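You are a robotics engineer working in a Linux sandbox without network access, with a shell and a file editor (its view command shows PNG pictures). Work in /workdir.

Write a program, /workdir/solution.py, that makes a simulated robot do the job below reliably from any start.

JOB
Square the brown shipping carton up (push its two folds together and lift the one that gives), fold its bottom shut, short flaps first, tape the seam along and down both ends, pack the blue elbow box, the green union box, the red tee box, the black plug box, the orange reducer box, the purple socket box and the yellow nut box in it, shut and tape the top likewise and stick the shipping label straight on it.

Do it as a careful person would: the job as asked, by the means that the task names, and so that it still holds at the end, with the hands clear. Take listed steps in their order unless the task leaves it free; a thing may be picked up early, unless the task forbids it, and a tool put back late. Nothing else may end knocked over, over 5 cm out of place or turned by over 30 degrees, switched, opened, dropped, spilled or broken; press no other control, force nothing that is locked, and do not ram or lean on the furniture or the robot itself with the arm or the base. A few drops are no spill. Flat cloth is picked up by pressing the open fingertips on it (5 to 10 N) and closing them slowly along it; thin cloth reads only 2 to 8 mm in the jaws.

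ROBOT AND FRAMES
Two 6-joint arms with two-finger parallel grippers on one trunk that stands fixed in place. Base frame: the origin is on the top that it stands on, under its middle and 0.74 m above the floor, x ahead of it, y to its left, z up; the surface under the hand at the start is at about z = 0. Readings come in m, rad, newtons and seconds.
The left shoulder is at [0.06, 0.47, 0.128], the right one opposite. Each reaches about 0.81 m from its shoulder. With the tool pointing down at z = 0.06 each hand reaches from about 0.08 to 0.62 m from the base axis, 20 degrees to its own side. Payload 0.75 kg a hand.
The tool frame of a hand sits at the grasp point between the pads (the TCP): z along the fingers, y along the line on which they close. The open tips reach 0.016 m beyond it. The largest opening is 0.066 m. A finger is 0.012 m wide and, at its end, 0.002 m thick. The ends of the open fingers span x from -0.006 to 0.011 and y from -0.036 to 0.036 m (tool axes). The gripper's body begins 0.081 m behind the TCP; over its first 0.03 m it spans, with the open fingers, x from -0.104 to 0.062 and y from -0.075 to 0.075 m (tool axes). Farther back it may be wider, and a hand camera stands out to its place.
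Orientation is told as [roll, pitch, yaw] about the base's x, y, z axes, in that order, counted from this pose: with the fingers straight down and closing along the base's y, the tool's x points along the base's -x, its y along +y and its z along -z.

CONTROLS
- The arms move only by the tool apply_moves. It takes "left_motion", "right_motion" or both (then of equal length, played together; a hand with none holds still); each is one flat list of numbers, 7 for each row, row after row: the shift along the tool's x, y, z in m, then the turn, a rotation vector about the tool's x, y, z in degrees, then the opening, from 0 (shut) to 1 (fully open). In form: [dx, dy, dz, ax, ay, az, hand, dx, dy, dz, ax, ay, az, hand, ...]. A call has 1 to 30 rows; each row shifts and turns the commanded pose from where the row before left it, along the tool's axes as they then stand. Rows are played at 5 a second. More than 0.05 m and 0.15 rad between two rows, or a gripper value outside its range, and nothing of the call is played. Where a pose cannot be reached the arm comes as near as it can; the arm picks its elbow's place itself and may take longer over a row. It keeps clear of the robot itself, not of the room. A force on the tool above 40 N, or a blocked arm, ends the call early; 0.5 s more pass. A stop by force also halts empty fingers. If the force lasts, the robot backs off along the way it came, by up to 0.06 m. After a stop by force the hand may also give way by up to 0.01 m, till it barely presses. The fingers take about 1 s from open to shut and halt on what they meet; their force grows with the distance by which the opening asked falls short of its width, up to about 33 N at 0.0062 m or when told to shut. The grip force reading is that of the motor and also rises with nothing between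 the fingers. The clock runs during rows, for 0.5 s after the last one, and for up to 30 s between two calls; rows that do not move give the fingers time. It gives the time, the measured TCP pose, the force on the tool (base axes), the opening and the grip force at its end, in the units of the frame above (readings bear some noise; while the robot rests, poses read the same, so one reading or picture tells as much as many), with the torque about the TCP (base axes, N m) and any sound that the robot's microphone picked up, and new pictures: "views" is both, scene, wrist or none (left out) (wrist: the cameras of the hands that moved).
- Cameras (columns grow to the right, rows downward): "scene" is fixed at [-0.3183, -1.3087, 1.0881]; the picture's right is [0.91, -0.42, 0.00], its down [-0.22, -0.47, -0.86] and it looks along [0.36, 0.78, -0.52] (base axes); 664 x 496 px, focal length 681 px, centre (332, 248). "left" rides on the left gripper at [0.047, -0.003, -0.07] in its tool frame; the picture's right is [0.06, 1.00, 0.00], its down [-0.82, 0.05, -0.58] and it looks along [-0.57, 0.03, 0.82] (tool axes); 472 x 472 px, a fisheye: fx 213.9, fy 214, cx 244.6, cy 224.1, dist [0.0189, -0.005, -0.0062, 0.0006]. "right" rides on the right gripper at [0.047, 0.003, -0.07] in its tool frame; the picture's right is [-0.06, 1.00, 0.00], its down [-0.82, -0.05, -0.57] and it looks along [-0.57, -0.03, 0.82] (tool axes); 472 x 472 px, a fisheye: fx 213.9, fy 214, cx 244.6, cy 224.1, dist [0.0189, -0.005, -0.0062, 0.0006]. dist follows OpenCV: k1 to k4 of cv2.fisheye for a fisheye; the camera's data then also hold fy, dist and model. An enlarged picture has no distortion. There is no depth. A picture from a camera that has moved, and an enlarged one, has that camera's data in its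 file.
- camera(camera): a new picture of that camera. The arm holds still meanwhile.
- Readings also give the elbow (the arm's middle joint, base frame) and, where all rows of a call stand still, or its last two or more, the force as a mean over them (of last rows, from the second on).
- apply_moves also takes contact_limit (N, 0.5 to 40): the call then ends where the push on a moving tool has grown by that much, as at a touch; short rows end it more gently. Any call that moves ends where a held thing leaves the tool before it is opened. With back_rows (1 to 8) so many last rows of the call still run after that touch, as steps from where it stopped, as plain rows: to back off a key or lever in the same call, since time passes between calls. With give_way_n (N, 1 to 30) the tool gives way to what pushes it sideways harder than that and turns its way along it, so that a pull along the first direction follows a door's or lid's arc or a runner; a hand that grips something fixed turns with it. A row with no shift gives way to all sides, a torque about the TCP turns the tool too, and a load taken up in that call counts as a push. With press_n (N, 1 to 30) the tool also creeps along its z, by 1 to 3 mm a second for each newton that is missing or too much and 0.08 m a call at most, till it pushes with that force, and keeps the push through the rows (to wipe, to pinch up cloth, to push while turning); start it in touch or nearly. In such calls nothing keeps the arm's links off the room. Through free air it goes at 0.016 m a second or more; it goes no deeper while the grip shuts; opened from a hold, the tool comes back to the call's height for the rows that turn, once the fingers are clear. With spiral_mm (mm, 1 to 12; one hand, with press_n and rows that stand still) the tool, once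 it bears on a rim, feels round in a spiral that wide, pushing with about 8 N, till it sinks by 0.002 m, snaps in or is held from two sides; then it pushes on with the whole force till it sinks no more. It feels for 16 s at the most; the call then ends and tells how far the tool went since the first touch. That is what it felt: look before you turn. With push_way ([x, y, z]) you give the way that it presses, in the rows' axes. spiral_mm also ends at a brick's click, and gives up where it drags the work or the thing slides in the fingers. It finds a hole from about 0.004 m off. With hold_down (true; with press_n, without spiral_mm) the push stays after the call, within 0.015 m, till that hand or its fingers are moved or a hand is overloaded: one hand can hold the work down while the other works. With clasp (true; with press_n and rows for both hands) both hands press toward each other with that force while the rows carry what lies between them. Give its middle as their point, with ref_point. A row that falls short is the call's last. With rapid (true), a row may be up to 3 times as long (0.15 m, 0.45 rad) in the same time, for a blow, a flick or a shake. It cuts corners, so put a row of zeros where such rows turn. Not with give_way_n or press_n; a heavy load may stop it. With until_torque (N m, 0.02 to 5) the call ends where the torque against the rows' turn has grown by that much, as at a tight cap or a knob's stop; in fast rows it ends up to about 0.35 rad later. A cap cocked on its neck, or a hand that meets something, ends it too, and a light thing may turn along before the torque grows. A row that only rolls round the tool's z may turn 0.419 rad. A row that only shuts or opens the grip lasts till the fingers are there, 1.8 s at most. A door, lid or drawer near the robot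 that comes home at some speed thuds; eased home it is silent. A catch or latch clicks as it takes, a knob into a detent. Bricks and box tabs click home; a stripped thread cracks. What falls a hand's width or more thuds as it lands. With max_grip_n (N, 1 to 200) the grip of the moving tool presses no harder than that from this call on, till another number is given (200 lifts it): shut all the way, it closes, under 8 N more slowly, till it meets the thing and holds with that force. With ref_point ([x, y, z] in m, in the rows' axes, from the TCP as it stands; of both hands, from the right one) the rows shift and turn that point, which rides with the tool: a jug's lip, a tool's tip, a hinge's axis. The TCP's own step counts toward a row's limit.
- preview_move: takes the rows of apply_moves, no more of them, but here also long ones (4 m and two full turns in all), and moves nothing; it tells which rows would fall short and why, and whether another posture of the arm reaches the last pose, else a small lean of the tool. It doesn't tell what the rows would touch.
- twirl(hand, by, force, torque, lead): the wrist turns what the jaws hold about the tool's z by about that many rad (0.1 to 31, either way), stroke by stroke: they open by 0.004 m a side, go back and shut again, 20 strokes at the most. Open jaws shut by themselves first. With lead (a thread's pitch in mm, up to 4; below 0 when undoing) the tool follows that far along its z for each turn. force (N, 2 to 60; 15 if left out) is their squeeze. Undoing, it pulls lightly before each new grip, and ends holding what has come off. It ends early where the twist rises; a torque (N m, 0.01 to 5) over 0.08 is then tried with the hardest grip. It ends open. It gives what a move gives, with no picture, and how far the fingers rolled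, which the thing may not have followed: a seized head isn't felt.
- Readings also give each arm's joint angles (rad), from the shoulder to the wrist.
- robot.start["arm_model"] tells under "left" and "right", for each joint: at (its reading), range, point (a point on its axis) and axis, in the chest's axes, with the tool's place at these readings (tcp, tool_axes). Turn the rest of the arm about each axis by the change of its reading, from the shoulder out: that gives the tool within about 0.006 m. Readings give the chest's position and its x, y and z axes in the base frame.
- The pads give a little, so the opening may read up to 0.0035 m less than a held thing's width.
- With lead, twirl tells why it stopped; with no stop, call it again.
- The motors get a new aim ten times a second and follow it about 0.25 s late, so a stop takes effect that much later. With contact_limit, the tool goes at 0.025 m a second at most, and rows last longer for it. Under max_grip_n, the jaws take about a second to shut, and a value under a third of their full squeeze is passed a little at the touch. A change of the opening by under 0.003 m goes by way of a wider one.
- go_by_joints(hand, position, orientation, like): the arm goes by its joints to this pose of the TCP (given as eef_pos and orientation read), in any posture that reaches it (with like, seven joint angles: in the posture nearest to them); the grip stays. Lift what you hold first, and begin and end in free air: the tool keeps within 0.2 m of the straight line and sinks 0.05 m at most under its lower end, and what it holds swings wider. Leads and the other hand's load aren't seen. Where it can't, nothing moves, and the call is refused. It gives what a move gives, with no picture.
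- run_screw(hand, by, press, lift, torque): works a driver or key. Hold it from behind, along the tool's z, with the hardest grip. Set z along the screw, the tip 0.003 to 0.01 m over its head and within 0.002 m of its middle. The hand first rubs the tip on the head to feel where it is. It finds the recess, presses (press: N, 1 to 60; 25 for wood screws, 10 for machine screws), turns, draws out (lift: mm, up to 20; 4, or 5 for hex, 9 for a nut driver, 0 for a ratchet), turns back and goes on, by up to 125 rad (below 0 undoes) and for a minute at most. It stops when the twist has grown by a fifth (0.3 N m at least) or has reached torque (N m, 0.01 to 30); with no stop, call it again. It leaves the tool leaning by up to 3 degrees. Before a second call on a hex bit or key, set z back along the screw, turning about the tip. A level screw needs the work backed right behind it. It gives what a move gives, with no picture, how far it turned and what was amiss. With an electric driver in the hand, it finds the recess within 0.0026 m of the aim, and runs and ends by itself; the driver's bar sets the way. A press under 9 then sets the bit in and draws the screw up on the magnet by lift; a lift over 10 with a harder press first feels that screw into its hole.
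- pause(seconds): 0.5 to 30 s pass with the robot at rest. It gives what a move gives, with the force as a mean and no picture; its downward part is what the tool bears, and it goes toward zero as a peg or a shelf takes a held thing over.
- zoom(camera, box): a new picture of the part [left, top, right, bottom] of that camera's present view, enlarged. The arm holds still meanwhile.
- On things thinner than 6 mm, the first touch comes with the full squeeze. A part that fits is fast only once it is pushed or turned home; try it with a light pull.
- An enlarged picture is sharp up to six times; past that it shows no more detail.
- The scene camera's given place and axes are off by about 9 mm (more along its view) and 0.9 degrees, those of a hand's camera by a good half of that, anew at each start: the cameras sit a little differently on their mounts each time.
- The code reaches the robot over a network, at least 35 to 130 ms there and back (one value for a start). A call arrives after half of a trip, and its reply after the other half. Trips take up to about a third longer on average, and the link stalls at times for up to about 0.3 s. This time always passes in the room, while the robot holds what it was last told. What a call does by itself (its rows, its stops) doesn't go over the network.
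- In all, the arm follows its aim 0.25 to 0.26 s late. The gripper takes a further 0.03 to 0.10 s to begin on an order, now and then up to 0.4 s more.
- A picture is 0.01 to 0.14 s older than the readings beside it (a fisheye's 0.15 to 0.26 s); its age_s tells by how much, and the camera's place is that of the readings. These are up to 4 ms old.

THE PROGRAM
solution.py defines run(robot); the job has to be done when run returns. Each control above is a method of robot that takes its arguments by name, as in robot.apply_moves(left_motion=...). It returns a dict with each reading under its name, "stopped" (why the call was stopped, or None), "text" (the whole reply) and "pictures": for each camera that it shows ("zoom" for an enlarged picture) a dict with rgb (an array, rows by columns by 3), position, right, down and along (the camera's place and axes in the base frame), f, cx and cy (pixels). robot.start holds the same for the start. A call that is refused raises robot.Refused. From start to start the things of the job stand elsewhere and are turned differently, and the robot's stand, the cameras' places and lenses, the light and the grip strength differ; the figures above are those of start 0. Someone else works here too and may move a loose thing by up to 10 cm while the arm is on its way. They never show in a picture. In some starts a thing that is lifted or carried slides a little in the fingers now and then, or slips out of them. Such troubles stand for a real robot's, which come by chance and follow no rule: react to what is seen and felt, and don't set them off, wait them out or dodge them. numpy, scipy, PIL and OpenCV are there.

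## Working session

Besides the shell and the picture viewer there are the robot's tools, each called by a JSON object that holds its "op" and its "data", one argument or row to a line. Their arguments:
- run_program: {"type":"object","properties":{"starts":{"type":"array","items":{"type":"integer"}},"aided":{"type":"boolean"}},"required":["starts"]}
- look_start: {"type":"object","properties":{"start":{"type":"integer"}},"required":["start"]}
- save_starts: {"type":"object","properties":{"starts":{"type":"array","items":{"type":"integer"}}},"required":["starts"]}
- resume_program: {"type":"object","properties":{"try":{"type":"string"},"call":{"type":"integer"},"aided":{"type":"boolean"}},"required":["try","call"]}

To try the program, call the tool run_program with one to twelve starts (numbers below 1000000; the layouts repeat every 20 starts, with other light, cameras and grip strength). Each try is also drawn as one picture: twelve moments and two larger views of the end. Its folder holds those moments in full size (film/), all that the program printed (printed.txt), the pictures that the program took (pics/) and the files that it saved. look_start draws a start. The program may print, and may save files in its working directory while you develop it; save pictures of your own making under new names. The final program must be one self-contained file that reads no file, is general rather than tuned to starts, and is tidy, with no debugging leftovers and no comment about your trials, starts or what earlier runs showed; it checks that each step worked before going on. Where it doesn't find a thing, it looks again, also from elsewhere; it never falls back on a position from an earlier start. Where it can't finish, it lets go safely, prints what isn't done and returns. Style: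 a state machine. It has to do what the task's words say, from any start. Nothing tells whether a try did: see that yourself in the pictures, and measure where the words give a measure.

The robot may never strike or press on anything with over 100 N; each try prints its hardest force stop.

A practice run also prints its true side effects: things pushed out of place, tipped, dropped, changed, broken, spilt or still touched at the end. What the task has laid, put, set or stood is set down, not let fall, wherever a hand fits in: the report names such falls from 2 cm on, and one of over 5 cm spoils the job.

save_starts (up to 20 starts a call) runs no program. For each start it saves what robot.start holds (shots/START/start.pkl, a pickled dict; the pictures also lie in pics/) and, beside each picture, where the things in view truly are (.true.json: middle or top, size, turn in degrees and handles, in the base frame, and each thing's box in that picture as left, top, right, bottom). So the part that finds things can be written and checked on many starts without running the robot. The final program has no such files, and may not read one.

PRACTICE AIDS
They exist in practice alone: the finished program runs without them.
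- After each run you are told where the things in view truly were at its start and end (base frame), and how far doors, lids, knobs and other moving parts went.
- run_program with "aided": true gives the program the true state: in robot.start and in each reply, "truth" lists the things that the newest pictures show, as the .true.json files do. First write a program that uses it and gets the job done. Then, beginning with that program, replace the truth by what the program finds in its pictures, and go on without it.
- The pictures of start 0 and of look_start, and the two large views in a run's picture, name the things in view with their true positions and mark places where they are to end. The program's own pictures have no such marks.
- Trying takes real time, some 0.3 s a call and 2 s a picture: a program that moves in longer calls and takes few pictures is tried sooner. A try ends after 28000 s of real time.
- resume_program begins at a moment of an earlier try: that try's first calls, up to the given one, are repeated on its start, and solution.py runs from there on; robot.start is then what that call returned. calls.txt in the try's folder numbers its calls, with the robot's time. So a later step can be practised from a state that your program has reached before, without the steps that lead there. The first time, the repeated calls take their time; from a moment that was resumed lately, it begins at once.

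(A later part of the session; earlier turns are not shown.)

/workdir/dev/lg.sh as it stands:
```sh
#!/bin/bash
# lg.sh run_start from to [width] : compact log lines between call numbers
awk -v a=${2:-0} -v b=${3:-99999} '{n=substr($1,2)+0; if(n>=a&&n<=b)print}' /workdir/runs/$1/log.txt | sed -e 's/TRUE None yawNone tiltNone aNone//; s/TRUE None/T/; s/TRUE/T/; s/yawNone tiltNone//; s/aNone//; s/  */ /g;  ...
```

{"op": "run_program", "data": {
  "starts": [4,7,9,1],
  "aided": true
}}

```text
start 4: the program ran to its end; ended at 201 s after 77 calls; force stops 1, the hardest at 40 N; side effects: none; picture: runs/062_start4/film.png
truly, at the start (base frame, m): brown shipping carton middle [0.308, 0.052, 0.002], turned -83.0 degrees; blue elbow box middle [0.357, 0.365, 0.018], turned 173.0 degrees; brown shipping carton inside top [0.263, 0.047, 0.079], turned -83.0 degrees; green union box middle [0.259, 0.45, 0.018], turned -59.0 degrees; red tee box middle [0.125, 0.249, 0.018], turned -162.0 degrees; black plug box middle [0.062, 0.328, 0.018], turned -2.0 degrees; orange reducer box middle [0.221, 0.338, 0.018], turned -26.0 degrees; purple socket box middle [0.484, 0.371, 0.018], turned -23.0 degrees; yellow nut box middle [0.349, 0.243, 0.018], turned 74.0 degrees; shipping label middle [0.102, -0.268, 0.075], turned -58.0 degrees; red tape gun middle [0.375, -0.471, 0.029], turned -7.0 degrees; label feeder middle [0.124, -0.254, 0.038], turned -58.0 degrees; brown shipping carton right wall middle [0.329, -0.132, 0.004], turned to 2.0 degrees (shut 90.0, open 0.0); brown shipping carton right top flap middle [0.413, -0.122, 0.004], turned to -0.0 degrees (shut 90.0, open 0.0); brown shipping carton right bottom flap middle [0.245, -0.141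, 0.004], turned to -0.0 degrees (shut 90.0, open 0.0); brown shipping carton back wall middle [0.325, -0.097, 0.011], turned to 178.0 degrees (shut 90.0, open 0.0)
truly, at the end (base frame, m): brown shipping carton middle [0.326, 0.037, 0.002], turned -83.0 degrees; blue elbow box middle [0.357, 0.365, 0.018], turned 173.0 degrees; brown shipping carton inside top [0.282, 0.031, 0.079], turned -83.0 degrees; green union box middle [0.259, 0.45, 0.018], turned -59.0 degrees; red tee box middle [0.125, 0.249, 0.018], turned -162.0 degrees; black plug box middle [0.062, 0.328, 0.018], turned -2.0 degrees; orange reducer box middle [0.221, 0.338, 0.018], turned -26.0 degrees; purple socket box middle [0.484, 0.371, 0.018], turned -23.0 degrees; yellow nut box middle [0.349, 0.243, 0.018], turned 74.0 degrees; shipping label middle [0.102, -0.268, 0.075], turned -58.0 degrees; brown shipping carton back wall middle [0.326, 0.039, 0.155], turned to 89.1 degrees (shut 90.0, open 0.0); brown shipping carton right wall middle [0.34, -0.073, 0.079], turned to 90.9 degrees (shut 90.0, open 0.0); brown shipping carton left wall middle [0.312, 0.149, 0.079], turned to 90.9 degrees (shut 90.0, open 0.0); brown shipping carton back bottom flap middle [0.238, 0.028, 0.155], turned to 0.1 degrees (shut 90.0, open 0.0); brown shipping carton right bottom flap middle [0.256, -0.084, 0.079], turned to -0.0 degrees (shut 90.0, open 0.0); brown shipping carton back top flap middle [0.414, 0.05, 0.155], turned to 0.1 degrees (shut 90.0, open 0.0)
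truly, parts that move: brown shipping carton right wall turns from 90 (shut) to 0 (open) degrees: 2 at the start, 2 to 134 on the way, 90.9 at the end; brown shipping carton right top flap turns from 90 (shut) to 0 (open) degrees: -0 at the start, -0 to -0 on the way, -0 at the end; brown shipping carton right bottom flap turns from 90 (shut) to 0 (open) degrees: -0 at the start, -0 to -0 on the way, -0 at the end; brown shipping carton back wall turns from 90 (shut) to 0 (open) degrees: 178 at the start, 46 to 178 on the way, 89.1 at the end; brown shipping carton left top flap turns from 90 (shut) to 0 (open) degrees: 0 at the start, 0 to 0 on the way, 0 at the end; brown shipping carton left wall turns from 90 (shut) to 0 (open) degrees: 2 at the start, 2 to 134 on the way, 90.9 at the end; brown shipping carton left bottom flap turns from 90 (shut) to 0 (open) degrees: 0 at the start, 0 to 0 on the way, 0 at the end; brown shipping carton front bottom flap turns from 90 (shut) to 0 (open) degrees: 0 at the start, 0 to 0 on the way, 0 at the end
square (bottom): a move was stopped: stopped in row 16 (left hand): the force on the tool passed its limit at 40 N (the readings are from after the stop); the commanded pose is now the measured one
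square (bottom): the right arm has no way to do this
square (bottom): the right arm has no way to do this
Not done: square

start 7: the program ran to its end; ended at 459 s after 255 calls; force stops 4, the hardest at 40 N; side effects: oc gun is still touched; oc gun does not stay where it was left; picture: runs/062_start7/film.png
truly, at the start (base frame, m): brown shipping carton middle [0.316, 0.112, 0.002], turned -82.0 degrees; blue elbow box middle [0.144, 0.215, 0.018], turned -134.0 degrees; brown shipping carton inside top [0.272, 0.105, 0.079], turned -82.0 degrees; green union box middle [0.438, 0.267, 0.018], turned -160.0 degrees; red tee box middle [0.499, 0.354, 0.018], turned 154.0 degrees; black plug box middle [0.404, 0.491, 0.018], turned 49.0 degrees; orange reducer box middle [0.1, 0.298, 0.018], turned -158.0 degrees; purple socket box middle [0.275, 0.377, 0.018], turned 20.0 degrees; yellow nut box middle [0.305, 0.284, 0.018], turned -18.0 degrees; shipping label middle [0.214, -0.229, 0.075], turned -85.0 degrees; red tape gun middle [0.377, -0.402, 0.029], turned 4.0 degrees; label feeder middle [0.24, -0.227, 0.038], turned -85.0 degrees; brown shipping carton left wall middle [0.312, 0.146, 0.008], turned to 2.0 degrees (shut 90.0, open 0.0); brown shipping carton left bottom flap middle [0.228, 0.135, 0.008], turned to 0.0 degrees (shut 90.0, open 0.0); brown shipping carton left top flap middle [0.396, 0.158, 0.008], turned to 0.0 degrees (shut 90.0, open 0.0); brown shipping carton front bottom flap middle [0.229, 0.099, 0.002], turned to 0.0 degrees (shut 90.0, open 0.0)
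truly, at the end (base frame, m): brown shipping carton middle [0.349, 0.144, 0.155], turned -19.0 degrees; blue elbow box middle [0.084, 0.176, 0.018], turned -59.0 degrees; brown shipping carton inside top [0.363, 0.187, 0.079], turned -19.0 degrees; red tee box middle [0.499, 0.354, 0.018], turned 154.0 degrees; black plug box middle [0.404, 0.491, 0.018], turned 49.0 degrees; orange reducer box middle [0.1, 0.298, 0.018], turned -158.0 degrees; purple socket box middle [0.275, 0.377, 0.018], turned 20.0 degrees; yellow nut box middle [0.372, 0.339, 0.018], turned 1.0 degrees; shipping label middle [0.214, -0.229, 0.075], turned -85.0 degrees; red tape gun middle [0.555, 0.085, 0.351], turned 72.0 degrees; brown shipping carton front top flap middle [0.32, 0.06, 0.156], turned to -0.3 degrees (shut 90.0, open 0.0); brown shipping carton front bottom flap middle [0.377, 0.228, 0.152], turned to 5.1 degrees (shut 90.0, open 0.0); brown shipping carton left wall middle [0.243, 0.181, 0.079], turned to 90.1 degrees (shut 90.0, open 0.0); brown shipping carton left top flap middle [0.215, 0.1, 0.079], turned to 0.0 degrees (shut 90.0, open 0.0); brown shipping carton left bottom flap middle [0.295, 0.234, 0.078], turned to 56.7 degrees (shut 90.0, open 0.0); brown shipping carton right wall middle [0.454, 0.108, 0.079], turned to 90.1 degrees (shut 90.0, open 0.0)
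truly, parts that move: brown shipping carton left wall turns from 90 (shut) to 0 (open) degrees: 2 at the start, 2 to 135 on the way, 90.1 at the end; brown shipping carton left bottom flap turns from 90 (shut) to 0 (open) degrees: 0 at the start, -0.2 to 95.7 on the way, 56.7 at the end; brown shipping carton left top flap turns from 90 (shut) to 0 (open) degrees: 0 at the start, 0 to 0 on the way, 0 at the end; brown shipping carton front bottom flap turns from 90 (shut) to 0 (open) degrees: 0 at the start, -1.5 to 62.9 on the way, 5.1 at the end; brown shipping carton front top flap turns from 90 (shut) to 0 (open) degrees: 0 at the start, -0.3 to 0 on the way, -0.3 at the end; brown shipping carton back wall turns from 90 (shut) to 0 (open) degrees: 178 at the start, 45 to 178 on the way, 89.7 at the end; brown shipping carton back top flap turns from 90 (shut) to 0 (open) degrees: 0 at the start, 0 to 0 on the way, 0 at the end; brown shipping carton right wall turns from 90 (shut) to 0 (open) degrees: 2 at the start, 2 to 135 on the way, 90.1 at the end
fold (bottom): a hand jammed at 'close'
tape (bottom): an arm met something on its way
tape (bottom): an arm met something on its way
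tape (bottom): an arm met something on its way
Not done: tape

start 9: the program ran to its end; ended at 423 s after 224 calls; force stops 1, the hardest at 42 N; side effects: oc gun is still touched; picture: runs/062_start9/film.png
truly, at the start (base frame, m): brown shipping carton middle [0.369, 0.089, 0.002], turned -98.0 degrees; blue elbow box middle [0.298, 0.318, 0.018], turned 89.0 degrees; brown shipping carton inside top [0.324, 0.095, 0.079], turned -98.0 degrees; green union box middle [0.243, 0.453, 0.018], turned -90.0 degrees; red tee box middle [0.523, 0.339, 0.018], turned -179.0 degrees; black plug box middle [0.377, 0.307, 0.018], turned -127.0 degrees; orange reducer box middle [0.45, 0.423, 0.018], turned -51.0 degrees; purple socket box middle [0.125, 0.21, 0.018], turned 145.0 degrees; yellow nut box middle [0.174, 0.36, 0.018], turned -12.0 degrees; shipping label middle [0.255, -0.223, 0.075], turned -104.0 degrees; red tape gun middle [0.357, -0.44, 0.029], turned -7.0 degrees; label feeder middle [0.28, -0.229, 0.038], turned -104.0 degrees; brown shipping carton left bottom flap middle [0.289, 0.136, 0.008], turned to 0.0 degrees (shut 90.0, open 0.0); orange t-shirt middle [0.23, -0.793, 0.026]; brown shipping carton left wall middle [0.373, 0.124, 0.008], turned to 2.0 degrees (shut 90.0, open 0.0); brown shipping carton right top flap middle [0.426, -0.106, 0.004], turned to -0.0 degrees (shut 90.0, open 0.0)
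truly, at the end (base frame, m): brown shipping carton middle [0.23, -0.054, 0.127], turned -49.0 degrees; blue elbow box middle [0.403, 0.506, 0.018], turned 60.0 degrees; brown shipping carton inside top [0.287, -0.003, 0.171], turned -49.0 degrees; green union box middle [0.314, 0.485, 0.018], turned -59.0 degrees; red tee box middle [0.523, 0.339, 0.018], turned -179.0 degrees; orange reducer box middle [0.45, 0.423, 0.018], turned -51.0 degrees; purple socket box middle [0.125, 0.21, 0.018], turned 145.0 degrees; yellow nut box middle [0.358, 0.413, 0.018], turned 1.0 degrees; red tape gun middle [0.458, -0.117, 0.383], turned 49.0 degrees; brown shipping carton back bottom flap middle [0.348, 0.056, 0.214], turned to -12.1 degrees (shut 90.0, open 0.0); brown shipping carton left bottom flap middle [0.237, 0.055, 0.181], turned to 78.4 degrees (shut 90.0, open 0.0); brown shipping carton front bottom flap middle [0.241, -0.044, 0.213], turned to 22.1 degrees (shut 90.0, open 0.0); brown shipping carton right bottom flap middle [0.334, -0.057, 0.175], turned to 86.7 degrees (shut 90.0, open 0.0); brown shipping carton back wall middle [0.342, 0.051, 0.127], turned to 88.4 degrees (shut 90.0, open 0.0); brown shipping carton left wall middle [0.212, 0.082, 0.127], turned to 91.6 degrees (shut 90.0, open 0.0); brown shipping carton right wall middle [0.36, -0.085, 0.127], turned to 91.6 degrees (shut 90.0, open 0.0)
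truly, parts that move: brown shipping carton left bottom flap turns from 90 (shut) to 0 (open) degrees: 0 at the start, -0.4 to 95 on the way, 78.4 at the end; brown shipping carton left wall turns from 90 (shut) to 0 (open) degrees: 2 at the start, 2 to 132.7 on the way, 91.6 at the end; brown shipping carton right top flap turns from 90 (shut) to 0 (open) degrees: -0 at the start, -0 to -0 on the way, 0 at the end; brown shipping carton left top flap turns from 90 (shut) to 0 (open) degrees: 0 at the start, 0 to 0 on the way, 0 at the end; brown shipping carton front bottom flap turns from 90 (shut) to 0 (open) degrees: 0 at the start, 0 to 62.9 on the way, 22.1 at the end; brown shipping carton front top flap turns from 90 (shut) to 0 (open) degrees: 0 at the start, 0 to 0 on the way, 0 at the end; brown shipping carton back bottom flap turns from 90 (shut) to 0 (open) degrees: 0 at the start, -31.6 to 16.1 on the way, -12.1 at the end; brown shipping carton back wall turns from 90 (shut) to 0 (open) degrees: 178 at the start, 47.3 to 178 on the way, 88.4 at the end
fold (bottom): a hand jammed at 'press'
fold (bottom): a move was stopped: stopped in row 11 (left hand): the force on the tool passed its limit at 42 N (the readings are from after the stop); the commanded pose is now the measured one
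tape (bottom): the right arm has no way to do this
tape (bottom): the right arm has no way to do this
tape (bottom): the right arm has no way to do this
Not done: tape

start 1: the program ran to its end; ended at 112 s after 53 calls; force stops 0; side effects: none; picture: runs/062_start1/film.png
truly, at the start (base frame, m): brown shipping carton middle [0.18, 0.066, 0.002], turned -86.0 degrees; blue elbow box middle [0.288, 0.231, 0.018], turned 93.0 degrees; brown shipping carton inside top [0.135, 0.062, 0.079], turned -86.0 degrees; green union box middle [0.455, 0.255, 0.018], turned 0.0 degrees; red tee box middle [0.179, 0.283, 0.018], turned -67.0 degrees; black plug box middle [0.384, 0.334, 0.018], turned 122.0 degrees; orange reducer box middle [0.074, 0.299, 0.018], turned -124.0 degrees; purple socket box middle [0.064, 0.202, 0.018], turned 83.0 degrees; yellow nut box middle [0.294, 0.379, 0.018], turned 58.0 degrees; shipping label middle [0.297, -0.29, 0.075], turned -74.0 degrees; brown shipping carton back top flap middle [0.28, -0.077, 0.011], turned to 0.0 degrees (shut 90.0, open 0.0); brown shipping carton front top flap middle [0.268, 0.072, 0.002], turned to 0.0 degrees (shut 90.0, open 0.0); brown shipping carton left top flap middle [0.262, 0.107, 0.008], turned to 0.0 degrees (shut 90.0, open 0.0); brown shipping carton back wall middle [0.191, -0.084, 0.011], turned to 178.0 degrees (shut 90.0, open 0.0); brown shipping carton left wall middle [0.177, 0.101, 0.008], turned to 2.0 degrees (shut 90.0, open 0.0); carton leaflet middle [0.547, -0.044, 0.133], turned -93.0 degrees
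truly, at the end (base frame, m): brown shipping carton middle [0.18, 0.066, 0.002], turned -86.0 degrees; blue elbow box middle [0.288, 0.231, 0.018], turned 93.0 degrees; brown shipping carton inside top [0.135, 0.062, 0.079], turned -86.0 degrees; green union box middle [0.455, 0.255, 0.018], turned 0.0 degrees; red tee box middle [0.179, 0.283, 0.018], turned -67.0 degrees; black plug box middle [0.384, 0.334, 0.018], turned 122.0 degrees; orange reducer box middle [0.074, 0.299, 0.018], turned -124.0 degrees; purple socket box middle [0.064, 0.202, 0.018], turned 83.0 degrees; yellow nut box middle [0.294, 0.379, 0.018], turned 58.0 degrees; shipping label middle [0.297, -0.29, 0.075], turned -74.0 degrees; red tape gun middle [0.347, -0.464, 0.029], turned -4.0 degrees; brown shipping carton left top flap middle [0.262, 0.107, 0.008], turned to 0.0 degrees (shut 90.0, open 0.0); brown shipping carton left wall middle [0.177, 0.101, 0.008], turned to 2.0 degrees (shut 90.0, open 0.0); brown shipping carton front top flap middle [0.268, 0.072, 0.002], turned to 0.0 degrees (shut 90.0, open 0.0); label feeder middle [0.322, -0.283, 0.038], turned -74.0 degrees; brown shipping carton left bottom flap middle [0.093, 0.094, 0.008], turned to 0.0 degrees (shut 90.0, open 0.0)
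truly, parts that move: brown shipping carton back top flap turns from 90 (shut) to 0 (open) degrees: 0 at the start, 0 to 0 on the way, 0 at the end; brown shipping carton front top flap turns from 90 (shut) to 0 (open) degrees: 0 at the start, 0 to 0 on the way, 0 at the end; brown shipping carton left top flap turns from 90 (shut) to 0 (open) degrees: 0 at the start, 0 to 0 on the way, 0 at the end; brown shipping carton back wall turns from 90 (shut) to 0 (open) degrees: 178 at the start, 178 to 178 on the way, 178 at the end; brown shipping carton left wall turns from 90 (shut) to 0 (open) degrees: 2 at the start, 2 to 2 on the way, 2 at the end; brown shipping carton right top flap turns from 90 (shut) to 0 (open) degrees: -0 at the start, -0 to -0 on the way, -0 at the end; brown shipping carton right wall turns from 90 (shut) to 0 (open) degrees: 2 at the start, 2 to 2 on the way, 2 at the end; brown shipping carton left bottom flap turns from 90 (shut) to 0 (open) degrees: 0 at the start, 0 to 0 on the way, 0 at the end
make_room (bottom): there is no room to open the carton
make_room (bottom): there is no room to open the carton
make_room (bottom): there is no room to open the carton
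Not done: make_room
```

```bash
cd /workdir; dev/lg.sh 062_start1 0 60 150 | tail -22; echo; dev/lg.sh 062_start4 45 80 170
```

```text
#38 t88 look r 0.1s car 71/71 gre 8/12 bla 4/8 yel 7/8[12,1,0] 
#40 t93 look r 0.1s car 86/90 bla 7/8[12,0,0] yel 6/9[13,1,0] 
#40 t93 go r 0.95 q[0.6 -0.6 2.1 -0. 1.6 0. ]
#42 t99 look r 0.1s car 34/35 
#42 t99 go r 0.99 q[0.4 0. 1.5 -0. 1.6 0. ]
#44 t101 look r 0.3s car 24/24 UNSURE ['gun']
#46 t103 look s 0.1s car 59/59 gun 55/84 
#47 t103 go l 0.84 q[0.2 -0.9 2.3 -0.2 1.5 1.1]
#49 t106 go l 0.97 q[-0.2 -0.2 1.9 -0. 1.2 0. ]
#51 t109 go l 0.88 q[-1. -0.1 1.7 -0. 1.5 0. ]
#53 t112 found purple [70 205 18] [82. -0. 0.]
#53 t112 look l 0.2s car 81/81 gun 11/18 
#53 t112 ===== make_room cpu 11 pics 23 real 216
#53 t112 place ('fold', 'tape') [0.29 -0.02 -62. ] [np.float64(0.81), np.float64(0.96)]
#53 t112 TROUBLE flat_place:2075 < make_room:2108 < do_make_room:2807 :: there is no room to open the carton
#53 t112 ===== make_room cpu 20 pics 23 real 225
#53 t112 place ('fold', 'tape') [0.29 -0.02 -62. ] [np.float64(0.81), np.float64(0.96)]
#53 t112 TROUBLE flat_place:2075 < make_room:2108 < do_make_room:2807 :: there is no room to open the carton
#53 t112 ===== make_room cpu 28 pics 23 real 233
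#53 t112 place ('fold', 'tape') [0.29 -0.02 -62. ] [np.float64(0.81), np.float64(0.96)]
#53 t112 TROUBLE flat_place:2075 < make_room:2108 < do_make_room:2807 :: there is no room to open the carton
#53 t112 END cpu 37 pics 23 real 242 {'make_room (bottom)': 3}

#45 t114 look r 0.1s car 42/42 gun 47/73 
#47 t116 look s 0.3s car 111/111 gun 28/43 blu 11/16 gre 12/18 pur 10/16 yel 11/16 UNSURE ['black']
#47 t116 ===== make_room cpu 11 pics 19 real 209
#47 t116 place ('fold', 'tape') [0.31 -0.02 -62. ] [np.float64(0.8), np.float64(0.96)]
#47 t116 ===== square cpu 13 pics 19 real 212
#47 t116 go l 0.71 [False] q[-0.7 -0.1 2.3 -0.8 0.6 -0.2] r 0.98 [False] q[0.4 0.1 2.1 0.8 0.9 -0.2]
#52 t123 look lrs 0.4s car 260/279 gre 6/9 UNSURE ['black']
#52 t123 carton [316 -18 6] [-83 90 0] sk2 up[0 0 0 0] | T [316 -23 6] yaw-83.0 tilt0 a2 
#53 t126 down l[-1 0 3] w0 r[-1 1 1] w0 T [316 -23 6] yaw-83.0 tilt0 a2 
#54 t126 snap down T [316 -23 6] yaw-83.0 tilt0 a2 
#55 t127 l[-1 0 2] w0 r[-1 1 2] w0 T [316 -23 6] yaw-83.0 tilt0 a2 
#56 t129 meet r[0 1 0] w0 T [316 -16 6] yaw-83.0 tilt0 a2 
#57 t131 push r[4 -10 -5] w0 T [316 -14 7] yaw-83.0 tilt0 a2 
#58 t132 push r[10 -15 -5] w0 T [319 -13 8] yaw-82.0 tilt0 a3 
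#59 t132 push r[10 -17 -6] w0 T [320 -13 8] yaw-82.0 tilt0 a3 
#60 t135 lift r[9 -13 -2] w0 T [318 -8 30] yaw-82.0 tilt0 a21 
#62 t135 look rs 1.1s car 169/173 gre 8/14 bla 0/9[,13,-32,0] ora 24/36 UNSURE ['black', 'purple']
#62 t135 carton [319 -4 31] [-82 90 0] sk20 up[0 0 0 0] | T [318 -8 30] yaw-82.0 tilt0 a21 
#63 t140 raise r[5 -3 9] w0 T [312 35 75] yaw-82.0 tilt1 a70 
#64 t141 brace r[4 -1 11] w0 T [311 48 78] yaw-82.0 tilt1 a80 
#65 t145 over l[-1 3 -3] w0 T [316 10 158] yaw-83.0 tilt48 a130 
#67 t150 back l[0 3 0] w0 T [312 50 78] yaw-83.0 tilt0 a81 
#68 t152 away r[-1 1 1] w0 T [312 34 74] yaw-84.0 tilt0 a69 
#69 t153 brace r[1 2 10] w0 T [310 50 78] yaw-84.0 tilt0 a82 
#70 t157 over l[-1 2 -2] w0 T [316 12 160] yaw-84.0 tilt49 a132 
#72 t191 back l[-1 1 0] w0 T [312 49 79] yaw-83.0 tilt0 a87 
#73 t193 away r[-1 0 -1] w0 T [312 49 79] yaw-83.0 tilt0 a87 
#74 t195 brace r[1 0 0] w0 T [312 49 79] yaw-83.0 tilt0 a87 
#75 t198 apply_moves STOP stopped in row 16 (left hand): the force on the tool passed its limit at 40 N ();  stopped in row 16 (left hand): the force on the tool passed i
#75 t198 TROUBLE follow:1252 < run:1557 < script_run:3047 < square:2193 < do_square:2811 :: a move was stopped: stopped in row 16 (left hand): the force on the tool passe
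#76 t200 over l[1 2 4] w0 T [326 38 78] yaw-83.0 tilt0 a91 
#77 t201 over r[11 -13 3] w0 T [326 38 78] yaw-83.0 tilt0 a91 
#77 t201 ===== square cpu 15 pics 25 real 383
#77 t201 TROUBLE choose:1174 < prepare:1682 < square:2184 < do_square:2811 :: the right arm has no way to do this
#77 t201 ===== square cpu 15 pics 25 real 383
#77 t201 TROUBLE choose:1174 < prepare:1682 < square:2184 < do_square:2811 :: the right arm has no way to do this
#77 t201 END cpu 15 pics 25 real 383 {'square (bottom)': 3}
```

```bash
cd /workdir; grep -n "=====" runs/062_start7/log.txt | cut -c1-70 | cut -d: -f2- | tr '\n' ';'; echo; dev/lg.sh 062_start7 158 215 190
```

```text
#0 t0 ===== survey cpu 1 pics 0 real 0;#48 t111 ===== make_room cpu 9 pics 19 real 205;#127 t197 ===== square cpu 22 pics 54 real 398;#163 t289 ===== stand_up cpu 26 pics 63 real 606;#180 t316 ===== fold cpu 28 pics 69 real 662;#192 t330 ===== fold cpu 30 pics 75 real 696;#205 t357 ===== fold cpu 31 pics 78 real 757;#205 t357 ===== take_gun cpu 31 pics 78 real 757;#217 t381 ===== tape cpu 37 pics 83 real 824;#239 t438 ===== tape cpu 58 pics 95 real 1000;#247 t448 ===== tape cpu 64 pics 98 real 1032;
#158 t284 leave l[1 -2 0] w0 r[1 -1 0] w0 T [292 108 79] yaw-73.0 tilt0 a92 
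#158 t284 go l 0.87 q[-1. -0.3 1.6 -0. 1.5 0. ] r 0.98 q[1.2 0.2 1.3 -0. 1.2 0. ]
#163 t289 look lrs 1.4s car 366/381 gun 21/31 gre 5/9 
#163 t289 carton [291 108 78] [-73 90 1] sk92 up[0 -1 0 0] | T [292 108 78] yaw-73.0 tilt0 a92 
#163 t289 ===== stand_up cpu 26 pics 63 real 606
#164 t294 go l 0.95 [False, 45] q[-2. 0. 2.4 1.5 1.5 -0.9]
#168 t300 look ls 0.3s car 299/319 
#168 t300 carton [291 108 79] [-73 90 1] sk92 up[0 -1 0 0] | T [292 108 78] yaw-73.0 tilt0 a92 
#169 t302 in l[1 -1 -3] w50 T [292 108 78] yaw-73.0 tilt0 a92 
#171 t308 swing l[4 -1 -1] w3 T [341 1 138] yaw-61.0 tilt85 a91 bB-4
#172 t309 down l[4 1 2] w3 T [338 -2 127] yaw-58.0 tilt90 a90 
#173 t309 snap down T [338 -2 127] yaw-58.0 tilt90 a90 
#174 t310 open l[3 1 -2] w45 T [338 -2 127] yaw-58.0 tilt90 a90 
#175 t312 leave l[3 0 0] w45 T [338 -2 127] yaw-58.0 tilt90 a90 
#175 t312 go l 0.98 q[-1. -0.1 1.4 -0. 1.3 0. ] r 0.98 q[1.1 -0.1 1.5 -0. 1.3 0. ]
#180 t316 look lrs 0.5s car 392/414 red 9/14 
#180 t316 carton [337 0 126] [-58 0 0] sk91 up[1 0 0 0] | T [338 -3 127] yaw-58.0 tilt90 a90 
#180 t316 ===== fold cpu 28 pics 69 real 662
#180 t316 go l 0.96 [0, -10, 45] q[-1. -0.3 2. -0.2 0.8 0.3] r 0.94 [0, -10, 45] q[0.5 0.3 1.2 0.8 1.6 -1.5]
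#185 t322 look lrs 0.5s car 419/450 
#185 t322 carton [337 -1 126] [-58 0 0] sk91 up[2 0 0 0] | T [338 -3 127] yaw-58.0 tilt90 a90 
#186 t324 meet l[1 -1 -2] w0 r[0 1 -5] w0 T [338 -3 127] yaw-58.0 tilt90 a90 
#187 t326 fold l[0 0 2] w0 r[8 -6 0] w0 T [339 -2 126] yaw-58.0 tilt90 a86 lB57 rB54
#188 t328 press l[1 -2 6] w0 r[4 -3 7] w0 T [338 -1 126] yaw-58.0 tilt90 a87 lB88 rB88
#189 t330 leave l[2 1 -4] w0 r[0 0 -1] w0 T [338 -1 127] yaw-58.0 tilt90 a88 lB44 rB43
#192 t330 look lrs 0.3s car 416/477 red 5/11 
#192 t330 carton [338 0 126] [-57 0 0] sk88 up[1 42 0 43] | T [338 -1 127] yaw-58.0 tilt90 a88 lB44 rB43
#192 t330 ===== fold cpu 30 pics 75 real 696
#192 t330 go l 0.82 [0, 0, 43] q[-0.8 -0.2 1.9 -0.2 0.7 1.2] r 0.96 [1, 0, 38] q[0.5 0.2 1.4 0.9 1.6 2.4]
#198 t341 look lrs 0.4s car 445/503 red 9/15 
#198 t341 carton [338 0 126] [-58 0 0] sk88 up[1 43 -1 43] | T [338 -1 127] yaw-58.0 tilt90 a88 lB44 rB43
#199 t342 hover l[3 -1 1] w66 r[1 0 -1] w66 T [338 -1 127] yaw-58.0 tilt90 a88 lB44 rB43
#200 t345 short l[2 0 3] w66 r[-1 0 2] w66 T [338 -1 126] yaw-59.0 tilt90 a87 lB96 rB96
#201 t347 start l[18 12 3] w66 r[-6 -1 1] w66 T [344 4 126] yaw-56.0 tilt90 a87 bB25 fB27 lB95 rB97
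#202 t353 swing l[14 8 7] w44 r[-4 0 9] w42 T [336 -8 126] yaw-49.0 tilt90 a87 bB25 fB50 lB89 rB88
#203 t354 close l[9 4 33] w19 r[-2 2 9] w0 T [322 -10 126] yaw-44.0 tilt90 a88 bB4 fB58 lB89 rB86
#203 t354 TROUBLE run:1559 < script_run:3047 < shut:2396 < fold_next:2418 < do_fold:2826 :: a hand jammed at 'close'
#204 t356 close l[5 1 -13] w9 T [312 -8 134] yaw-24.0 tilt86 a87 bB-16 fB63 lB89 rB87
#205 t357 close r[1 -1 3] w0 T [316 -37 161] yaw-11.0 tilt98 a88 bB-16 fB36 lB88 rB82
#205 t357 ===== fold cpu 31 pics 78 real 757
#205 t357 ===== take_gun cpu 31 pics 78 real 757
#205 t357 go r 0.95 q[0.3 -0.9 2.4 -0. 1.2 0.1]
#209 t362 look rs 2.0s lea 29/48 yel 6/11 UNSURE ['carton']
#209 t362 go r -0.14 [-13, -40] q[0.1 0.2 1.8 0.1 1.6 -2.9]
#213 t371 look rs 3.0s lea 25/42 yel 7/11 UNSURE ['carton']
#214 t376 down r[-1 1 3] w46 T [311 -59 212] yaw-16.0 tilt119 a90 bB-6 fB6 lB58 rB66
#215 t376 snap down T [311 -59 212] yaw-16.0 tilt119 a90 bB-6 fB6 lB58 rB66
```

```bash
cd /workdir; grep -n "=====" runs/062_start9/log.txt | cut -c1-70 | cut -d: -f2- | tr '\n' ';'; echo; n=$(grep "===== fold" runs/062_start9/log.txt | head -1 | cut -d' ' -f1 | tr -d '#'); dev/lg.sh 062_start9 $n 300 170; grep -n "def straddle" -A48 dev/cartlib.py | cut -c1-220
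```

```text
#0 t0 ===== survey cpu 1 pics 0 real 0;#47 t110 ===== make_room cpu 11 pics 19 real 205;#125 t204 ===== square cpu 25 pics 54 real 416;#162 t304 ===== stand_up cpu 29 pics 63 real 637;#180 t337 ===== fold cpu 30 pics 69 real 704;#190 t352 ===== fold cpu 31 pics 72 real 736;#204 t382 ===== fold cpu 33 pics 75 real 806;#204 t382 ===== take_gun cpu 34 pics 75 real 806;#217 t409 ===== tape cpu 40 pics 80 real 887;#224 t423 ===== tape cpu 44 pics 83 real 925;#224 t423 ===== tape cpu 44 pics 83 real 925;
#180 t337 look lrs 0.4s car 363/380 gre 10/16 
#180 t337 carton [335 -4 126] [-62 0 0] sk86 up[2 0 0 -2] | T [326 -1 127] yaw-61.0 tilt90 a85 
#180 t337 ===== fold cpu 30 pics 69 real 704
#180 t337 go l 0.96 [0, -10, 45] q[-0.9 -0.3 2. -0.3 0.8 0.5] r 0.94 [0, -10, 45] q[0.5 0.3 1.2 0.8 1.5 -1.4]
#185 t343 look lrs 0.3s car 370/381 fee 4/12 gre 5/10 red 16/24 yel 9/14 
#185 t343 carton [336 -3 126] [-61 0 0] sk86 up[1 0 1 -2] | T [326 -1 127] yaw-61.0 tilt90 a85 
#186 t345 meet l[0 0 -2] w0 r[0 -1 -1] w0 T [326 -1 127] yaw-61.0 tilt90 a85 
#187 t347 fold l[-1 0 1] w0 r[7 -7 -1] w0 T [329 -4 126] yaw-58.0 tilt90 a93 lB56 rB56
#188 t349 press l[0 -1 19] w0 r[9 -7 20] w0 T [330 -3 126] yaw-58.0 tilt90 a90 lB73 rB71
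#188 t349 TROUBLE run:1559 < script_run:3047 < crease_short:2325 < fold_next:2416 < do_fold:2826 :: a hand jammed at 'press'
#189 t350 press l[2 0 -2] w0 T [328 1 126] yaw-59.0 tilt90 a90 lB36 rB72
#190 t352 press r[1 -2 0] w0 T [323 -2 127] yaw-60.0 tilt90 a90 lB36 rB38
#190 t352 ===== fold cpu 31 pics 72 real 736
#190 t352 go l 0.82 [0, 0, 43] q[-0.8 -0.2 1.9 -0.3 0.7 1.3] r 0.95 [1, 0, 38] q[0.5 0.1 1.5 0.9 1.5 2.4]
#196 t362 look lrs 0.4s car 353/371 gun 6/13 fee 28/45 yel 11/18 
#196 t362 carton [332 -3 126] [-61 0 0] sk90 up[1 38 1 36] | T [323 -2 127] yaw-60.0 tilt90 a90 lB36 rB38
#197 t364 hover l[1 -1 -2] w66 r[1 -2 -1] w66 T [323 -2 127] yaw-60.0 tilt90 a90 lB36 rB38
#198 t367 short l[0 -1 4] w66 r[0 -1 3] w65 T [324 -3 126] yaw-61.0 tilt90 a88 lB95 rB95
#199 t369 start l[19 13 3] w66 r[-8 -1 2] w66 T [325 -1 126] yaw-58.0 tilt90 a87 bB16 fB31 lB95 rB96
#200 t375 swing l[9 6 4] w42 r[-1 0 6] w42 T [311 -21 126] yaw-55.0 tilt90 a87 bB14 fB63 lB89 rB88
#201 t376 close l[1 -1 19] w7 r[-1 -1 10] w0 T [294 -48 126] yaw-40.0 tilt90 a87 bB-26 fB38 lB88 rB83
#202 t380 apply_moves STOP stopped in row 11 (left hand): the force on the tool passed its limit at 42 N ();  stopped in row 11 (left hand): the force on the tool passed 
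#202 t380 TROUBLE follow:1252 < run:1557 < script_run:3047 < shut:2396 < fold_next:2418 < do_fold:2826 :: a move was stopped: stopped in row 11 (left hand): the force on 
#203 t381 long l[3 2 -2] w3 T [296 9 155] yaw-47.0 tilt67 a92 bB-32 fB31 lB81 rB93
#204 t382 long r[-1 -3 12] w0 T [275 -6 186] yaw-49.0 tilt86 a92 bB-17 fB26 lB79 rB88
#204 t382 ===== fold cpu 33 pics 75 real 806
#204 t382 ===== take_gun cpu 34 pics 75 real 806
#204 t382 go r 0.95 q[0.1 -1. 2.4 -0. 1.2 0.1]
#209 t389 found gun [365 -445 28] [-8. -0. 0.]
#209 t389 look rs 3.3s gun 119/185 UNSURE ['carton']
#209 t389 go r 0.20 [-13, -40] q[-0.1 0.1 1.8 0.1 1.6 -2.9]
#213 t399 found gun [366 -441 30] [-8. 0. -0.]
#213 t399 look rs 2.6s car 59/67 
#213 t399 carton [316 36 126] [-49 0 0] sk90 up[-18 -22 1 36] | T [274 -7 194] yaw-50.0 tilt86 a92 bB-17 fB22 lB78 rB87
#214 t404 down r[-1 3 3] w46 T [274 -7 195] yaw-50.0 tilt86 a92 bB-17 fB22 lB78 rB87
#215 t404 snap down T [274 -7 195] yaw-50.0 tilt86 a92 bB-17 fB22 lB78 rB87
#217 t409 lift r[0 1 1] w22 T [273 -7 196] yaw-50.0 tilt86 a92 bB-17 fB22 lB78 rB87
#217 t409 ===== tape cpu 40 pics 80 real 887
#217 t409 go l 0.98 [0, 0, -50, 45] q[-1.1 0.2 1.3 0.1 1.2 -0.2] r 0.94 [] q[0.7 -0. 1.8 0. -0.7 -0. ]
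#224 t423 look rls 3.0s car 137/204 gun 121/215[,9,-5,0] 
#224 t423 carton [302 9 126] [-49 0 0] sk90 up[11 53 -1 51] | T [286 -2 127] yaw-49.0 tilt90 a92 bB-12 fB22 lB78 rB87
#224 t423 TROUBLE choose:1174 < prepare:1682 < tape:2530 < do_tape:2836 :: the right arm has no way to do this
#224 t423 ===== tape cpu 44 pics 83 real 925
#224 t423 TROUBLE choose:1174 < prepare:1682 < tape:2530 < do_tape:2836 :: the right arm has no way to do this
#224 t423 ===== tape cpu 44 pics 83 real 925
#224 t423 TROUBLE choose:1174 < prepare:1682 < tape:2530 < do_tape:2836 :: the right arm has no way to do this
#224 t423 END cpu 44 pics 83 real 925 {'fold (bottom)': 2, 'tape (bottom)': 3}
127:def straddle(b,c,zh=0.174):
128-    m=c.mid(); e1=unit(c.R[:,0]*[1,1,0]); E={h:End(m,e1,h,zh,38,-1) for h in SIDE}; G=0.066; PS={'left':22,'right':52}; W={'left':0.046,'right':0.028}
129-    def short(h,f,off=0.004,dw=0): s,z=arcpt(f,0.055,off); return E[h].pose((s,W[h]+dw,z),PS[h],G)
130-    sB=0.055+0.069*np.sin(52*D)*np.sin(38*D)
131-    def long_(h,f,psi,g,r=0.044): w,z=arcpt(f,r,0.003); return E[h].pose((sB,w,z+0.0037),psi,g,-1)
132-    for h in SIDE:
133-        pre=E[h].pose((-0.01,W[h],0.062),PS[h],G)
134-        mg,E[h].F,q=best(h,[p[:2] for p in [pre,short(h,95)]]); b.say(h,mg,E[h].F[0,0])
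135-        b.mv(**{h:[(None,None,1)]}); b.hop(h,*E[h].pose((-0.01,W[h],0.062),PS[h],G)[:2],q)
136-    b.mv(**{h:[short(h,f) for f in (35,50,65,80,97)] for h in SIDE},step=0.01); c.log('down','scene')
137-    b.mv(**{h:[short(h,97,dw=0.026)] for h in SIDE},step=0.006); c.log('dw')
138-    b.mv(right=[short('right',97,dw=0.044)],step=0.006); c.log('R44')
139-    for f,psi,g in ((58,25,0.055),(75,5,0.05),(95,-10,0.05)):
140-        b.mv(right=[long_('right',f,psi,g)],step=0.01); c.log('R%d'%f)
141-    b.mv(left=[short('left',97,dw=0.005),E['left'].pose((0.005,0.046,0.075),22,G)],right=[long_('right',60,0,0.05),E['right'].pose((0.0,0.01,0.09),0,0.05,-1)],step=0.015); c.log('off','scene')
142-def longs(b,c,zh=0.1777):
143-    m=c.mid()*[1,1,0]; e1=unit(c.R[:,0]*[1,1,0]); e2=np.cross(Z,e1); W={'left':-e2,'right':e2}
144-    R={h:frame(unit(W[h]+0.6*e1*SIDE[h])*np.cos(42*D)-Z*np.sin(42*D),e1) for h in SIDE}
145-    at=lambda h,w,z:(tip(m+(w-0.077)*W[h]+(zh+z)*Z,R[h]),R[h],0)
146-    lf=lambda h,f,off=0.003:at(h,*arcpt(f,0.055,off))
147-    b.mv(left=[(None,None,0)],right=[(None,None,0)])
148-    for h in SIDE:
149-        mg,F,q=best(h,[at(h,-0.03,0.1)[:2],lf(h,90)[:2]]); R[h]=R[h]@F; b.say(mg); b.hop(h,*at(h,-0.03,0.1)[:2],q)
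150-    b.mv(left=[at('left',-0.03,0.055),lf('left',0,0.006)],right=[at('right',-0.03,-0.015),at('right',-0.001,-0.015)],step=0.015); c.log('brace','scene')
151-    for fs in ((15,30),(45,60),(75,90)):
152-        b.mv(left=[lf('left',f) for f in fs],step=0.008); c.log(fs[-1])
153-    b.mv(right=[at('right',-0.025,-0.015),at('right',-0.02,0.05)]+[lf('right',f) for f in (30,45,60,75,90)],step=0.012); c.log('both')
154-    b.mv(**{h:[lf(h,100)] for h in SIDE}); b.last=b.r.pause(seconds=15); c.log('press','scene')
155-    b.mv(**{h:[lf(h,70),lf(h,45),at(h,0.01,0.1)] for h in SIDE},step=0.015); c.log('off','scene')
156-def branch(h,poses):
157-    out=[]; q=ik(h,*poses[0][:2])
158-    if q is None: return -9,None
159-    for q0 in (q,ik(h,*poses[0][:2],q+[0,0,0,np.pi*(1 if q[3]<0 else -1),-2*q[4],np.pi*(1 if q[5]<0 else -1)])):
160-        k=q0; m=9
161-        for P in poses:
162-            n=ik(h,*P[:2],k)
163-            if n is None or np.abs(n-k).max()>1.5: m=-9; break
164-            k=n; m=min(m,margin(k),abs(k[4])+0.1)
165-        out.append((m,q0))
166-    return max(out,key=lambda t:t[0])
167-def turnover(b,c,to,az1,zc=0.10,sq=0.010,pt=44):
168-    m=c.mid()*[1,1,0]; az0=np.degrees(np.arctan2(c.R[1,0],c.R[0,0])); hi=np.array([0.31,-0.04,0.23]); to=np.array(to)
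169-    def pose(h,f,rho,M,az,pitch,roll,gap):
170-        e1=aim(az,0); s=e1*SIDE[h]; z=s*np.cos(pitch*D)-Z*np.sin(pitch*D); n=s*np.sin(pitch*D)+Z*np.cos(pitch*D)
171-        R=rv(e1*rho*D)@frame(z,np.cross(z,n))@Rz((roll*SIDE[h]+f)*D)
172-        return (tip(M-s*(0.114+gap+0.006*np.sin(pitch*D)),R),R,1)
173-    def key(k):
174-        K=[(m+(zc+0.05)*Z,az0,pt,0,0.035),(m+zc*Z,az0,pt,0,0.02),(m+zc*Z,az0,pt,0,-sq),(m+(zc+0.09)*Z,az0,pt,0,-sq)]
175-        K+=[(m+(zc+0.09)*Z+(hi-m-(zc+0.09)*Z)*t,az0+(-85-az0)*t,pt*u,0,-sq) for t,u in ((0.3,1),(0.6,1),(1,0.9),(1,0.45),(1,0))]
```

```bash
cd /workdir; cat dev/e13.py | cut -c1-230; grep -n "class End" -A12 dev/cartlib.py | cut -c1-200; grep -n "def shorts" -A16 dev/cartlib.py | cut -c1-200; ls runs/062_start7/ck*
```

```text
def test(b,c):
    m=c.mid(); e1=unit(c.R[:,0]*[1,1,0]); E={h:End(m,e1,h,0.174,45) for h in SIDE}
    def short(h,f,off=0.005,up=0,dw=0):
        s,z=arcpt(f,0.05,off); E[h].p=np.interp(f,[0,60,135],[55,55,72])*D
        p,R,g=E[h].pose((s,0.077-0.008+dw,z+up),0,0.0); R=R@Rz(E[h].roll*D)
        return p,R,0
    b.mv(left=[(None,None,0)],right=[(None,None,0)])
    for h in SIDE:
        opts=[]
        for r in (45,-45,135,-135):
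            E[h].roll=r; P=[short(h,0,0.04,0.035),short(h,0),short(h,90),short(h,135)]
            if P[0][1][:,0]@E[h].s<0: continue
            qs=[ik(h,*p[:2]) for p in P]; opts.append((min(margin(q) for q in qs),r))
        b.say(opts); E[h].roll=max(opts)[1]; b.hop(h,*short(h,0,0.04,0.035)[:2])
    b.mv(**{h:[short(h,0,0.04)] for h in SIDE})
    for k in range(4):
        for fs in ((0,15,30,45,60,75),(92,),(105,),(120,),(135,),(150,)) if k==0 else ((60,75,90,105),(120,135,150)):
            b.mv(**{h:[short(h,f) for f in fs] for h in SIDE},step=0.01); c.log(fs[-1],'scene' if fs[-1] in(150,) and k==0 else None)
            if fs[-1]==105 and max(b.err(h)[2] for h in SIDE)>0.009:
                for dw in (0.008,-0.008,0):
                    b.mv(**{h:[short(h,105,dw=dw)] for h in SIDE},step=0.004); c.log('wig')
        if k==2: b.last=b.r.pause(seconds=30); c.log('held')
        b.mv(**{h:[short(h,f) for f in (135,120,105,90,75,60,45)] for h in SIDE},step=0.01); c.log('back','scene')
def run(robot):
    b=Bot2(robot); c=Carton(b); load(b,c,'028_start4/up'); c.log('','scene'); test(b,c); save(b,c,'short')
91:class End:
92-    def __init__(s,m,e1,h,zh,pitch=40,side=1):
93-        k=1 if h=='left' else -1; s.s=k*e1; s.w=side*np.cross(Z,s.s); s.O=m*[1,1,0]-0.112*s.s-0.077*s.w+zh*Z; s.F=np.eye(3); s.p=pitch*D; s.yaw=0
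94-    def P(s,x): return s.O+x[0]*s.s+x[1]*s.w+x[2]*Z
95-    def pose(s,x,psi,g,which=1):
96-        z=s.s*np.cos(s.p)-Z*np.sin(s.p); n=s.s*np.sin(s.p)+Z*np.cos(s.p); y=-s.w*np.cos(psi*D)+n*np.sin(psi*D); z,y=Rz(s.yaw*D)@z,Rz(s.yaw*D)@y
97-        return (s.P(x)-0.016*z+which*y*(g/2+0.0015),frame(z,y)@s.F,g/0.066)
98-def arcpt(f,r,off): return r*np.sin(f*D)-off*np.cos(f*D),r*np.cos(f*D)+off*np.sin(f*D)
99-def hinge(c,n,end=-1):
100-    A,B,C,Dd=c.cs(); p,q,h=dict(front=(A,B,.0505),right=(B,C,.047),back=(C,Dd,.0505),left=(Dd,A,.047))[n]
101-    t=unit(q-p); m=(p+q)/2+end*h*c.R[:,1]; i=np.cross(Z,t); i=unit(i*np.sign(i@(c.mid()-m)))
102-    return m,i,t
103-def fpt(H,f,r,off=0.004): return H[0]+r*(np.sin(f*D)*H[1]+np.cos(f*D)*Z)+off*(-np.cos(f*D)*H[1]+np.sin(f*D)*Z)
runs/062_start7/ck_048_make_room.pkl
runs/062_start7/ck_127_square.pkl
runs/062_start7/ck_163_stand_up.pkl
runs/062_start7/ck_180_fold.pkl
runs/062_start7/ck_192_fold.pkl
runs/062_start7/ck_205_fold.pkl
runs/062_start7/ck_205_take_gun.pkl
runs/062_start7/ck_217_tape.pkl
runs/062_start7/ck_239_tape.pkl
runs/062_start7/ck_247_tape.pkl
runs/062_start7/ck_255_done.pkl
```

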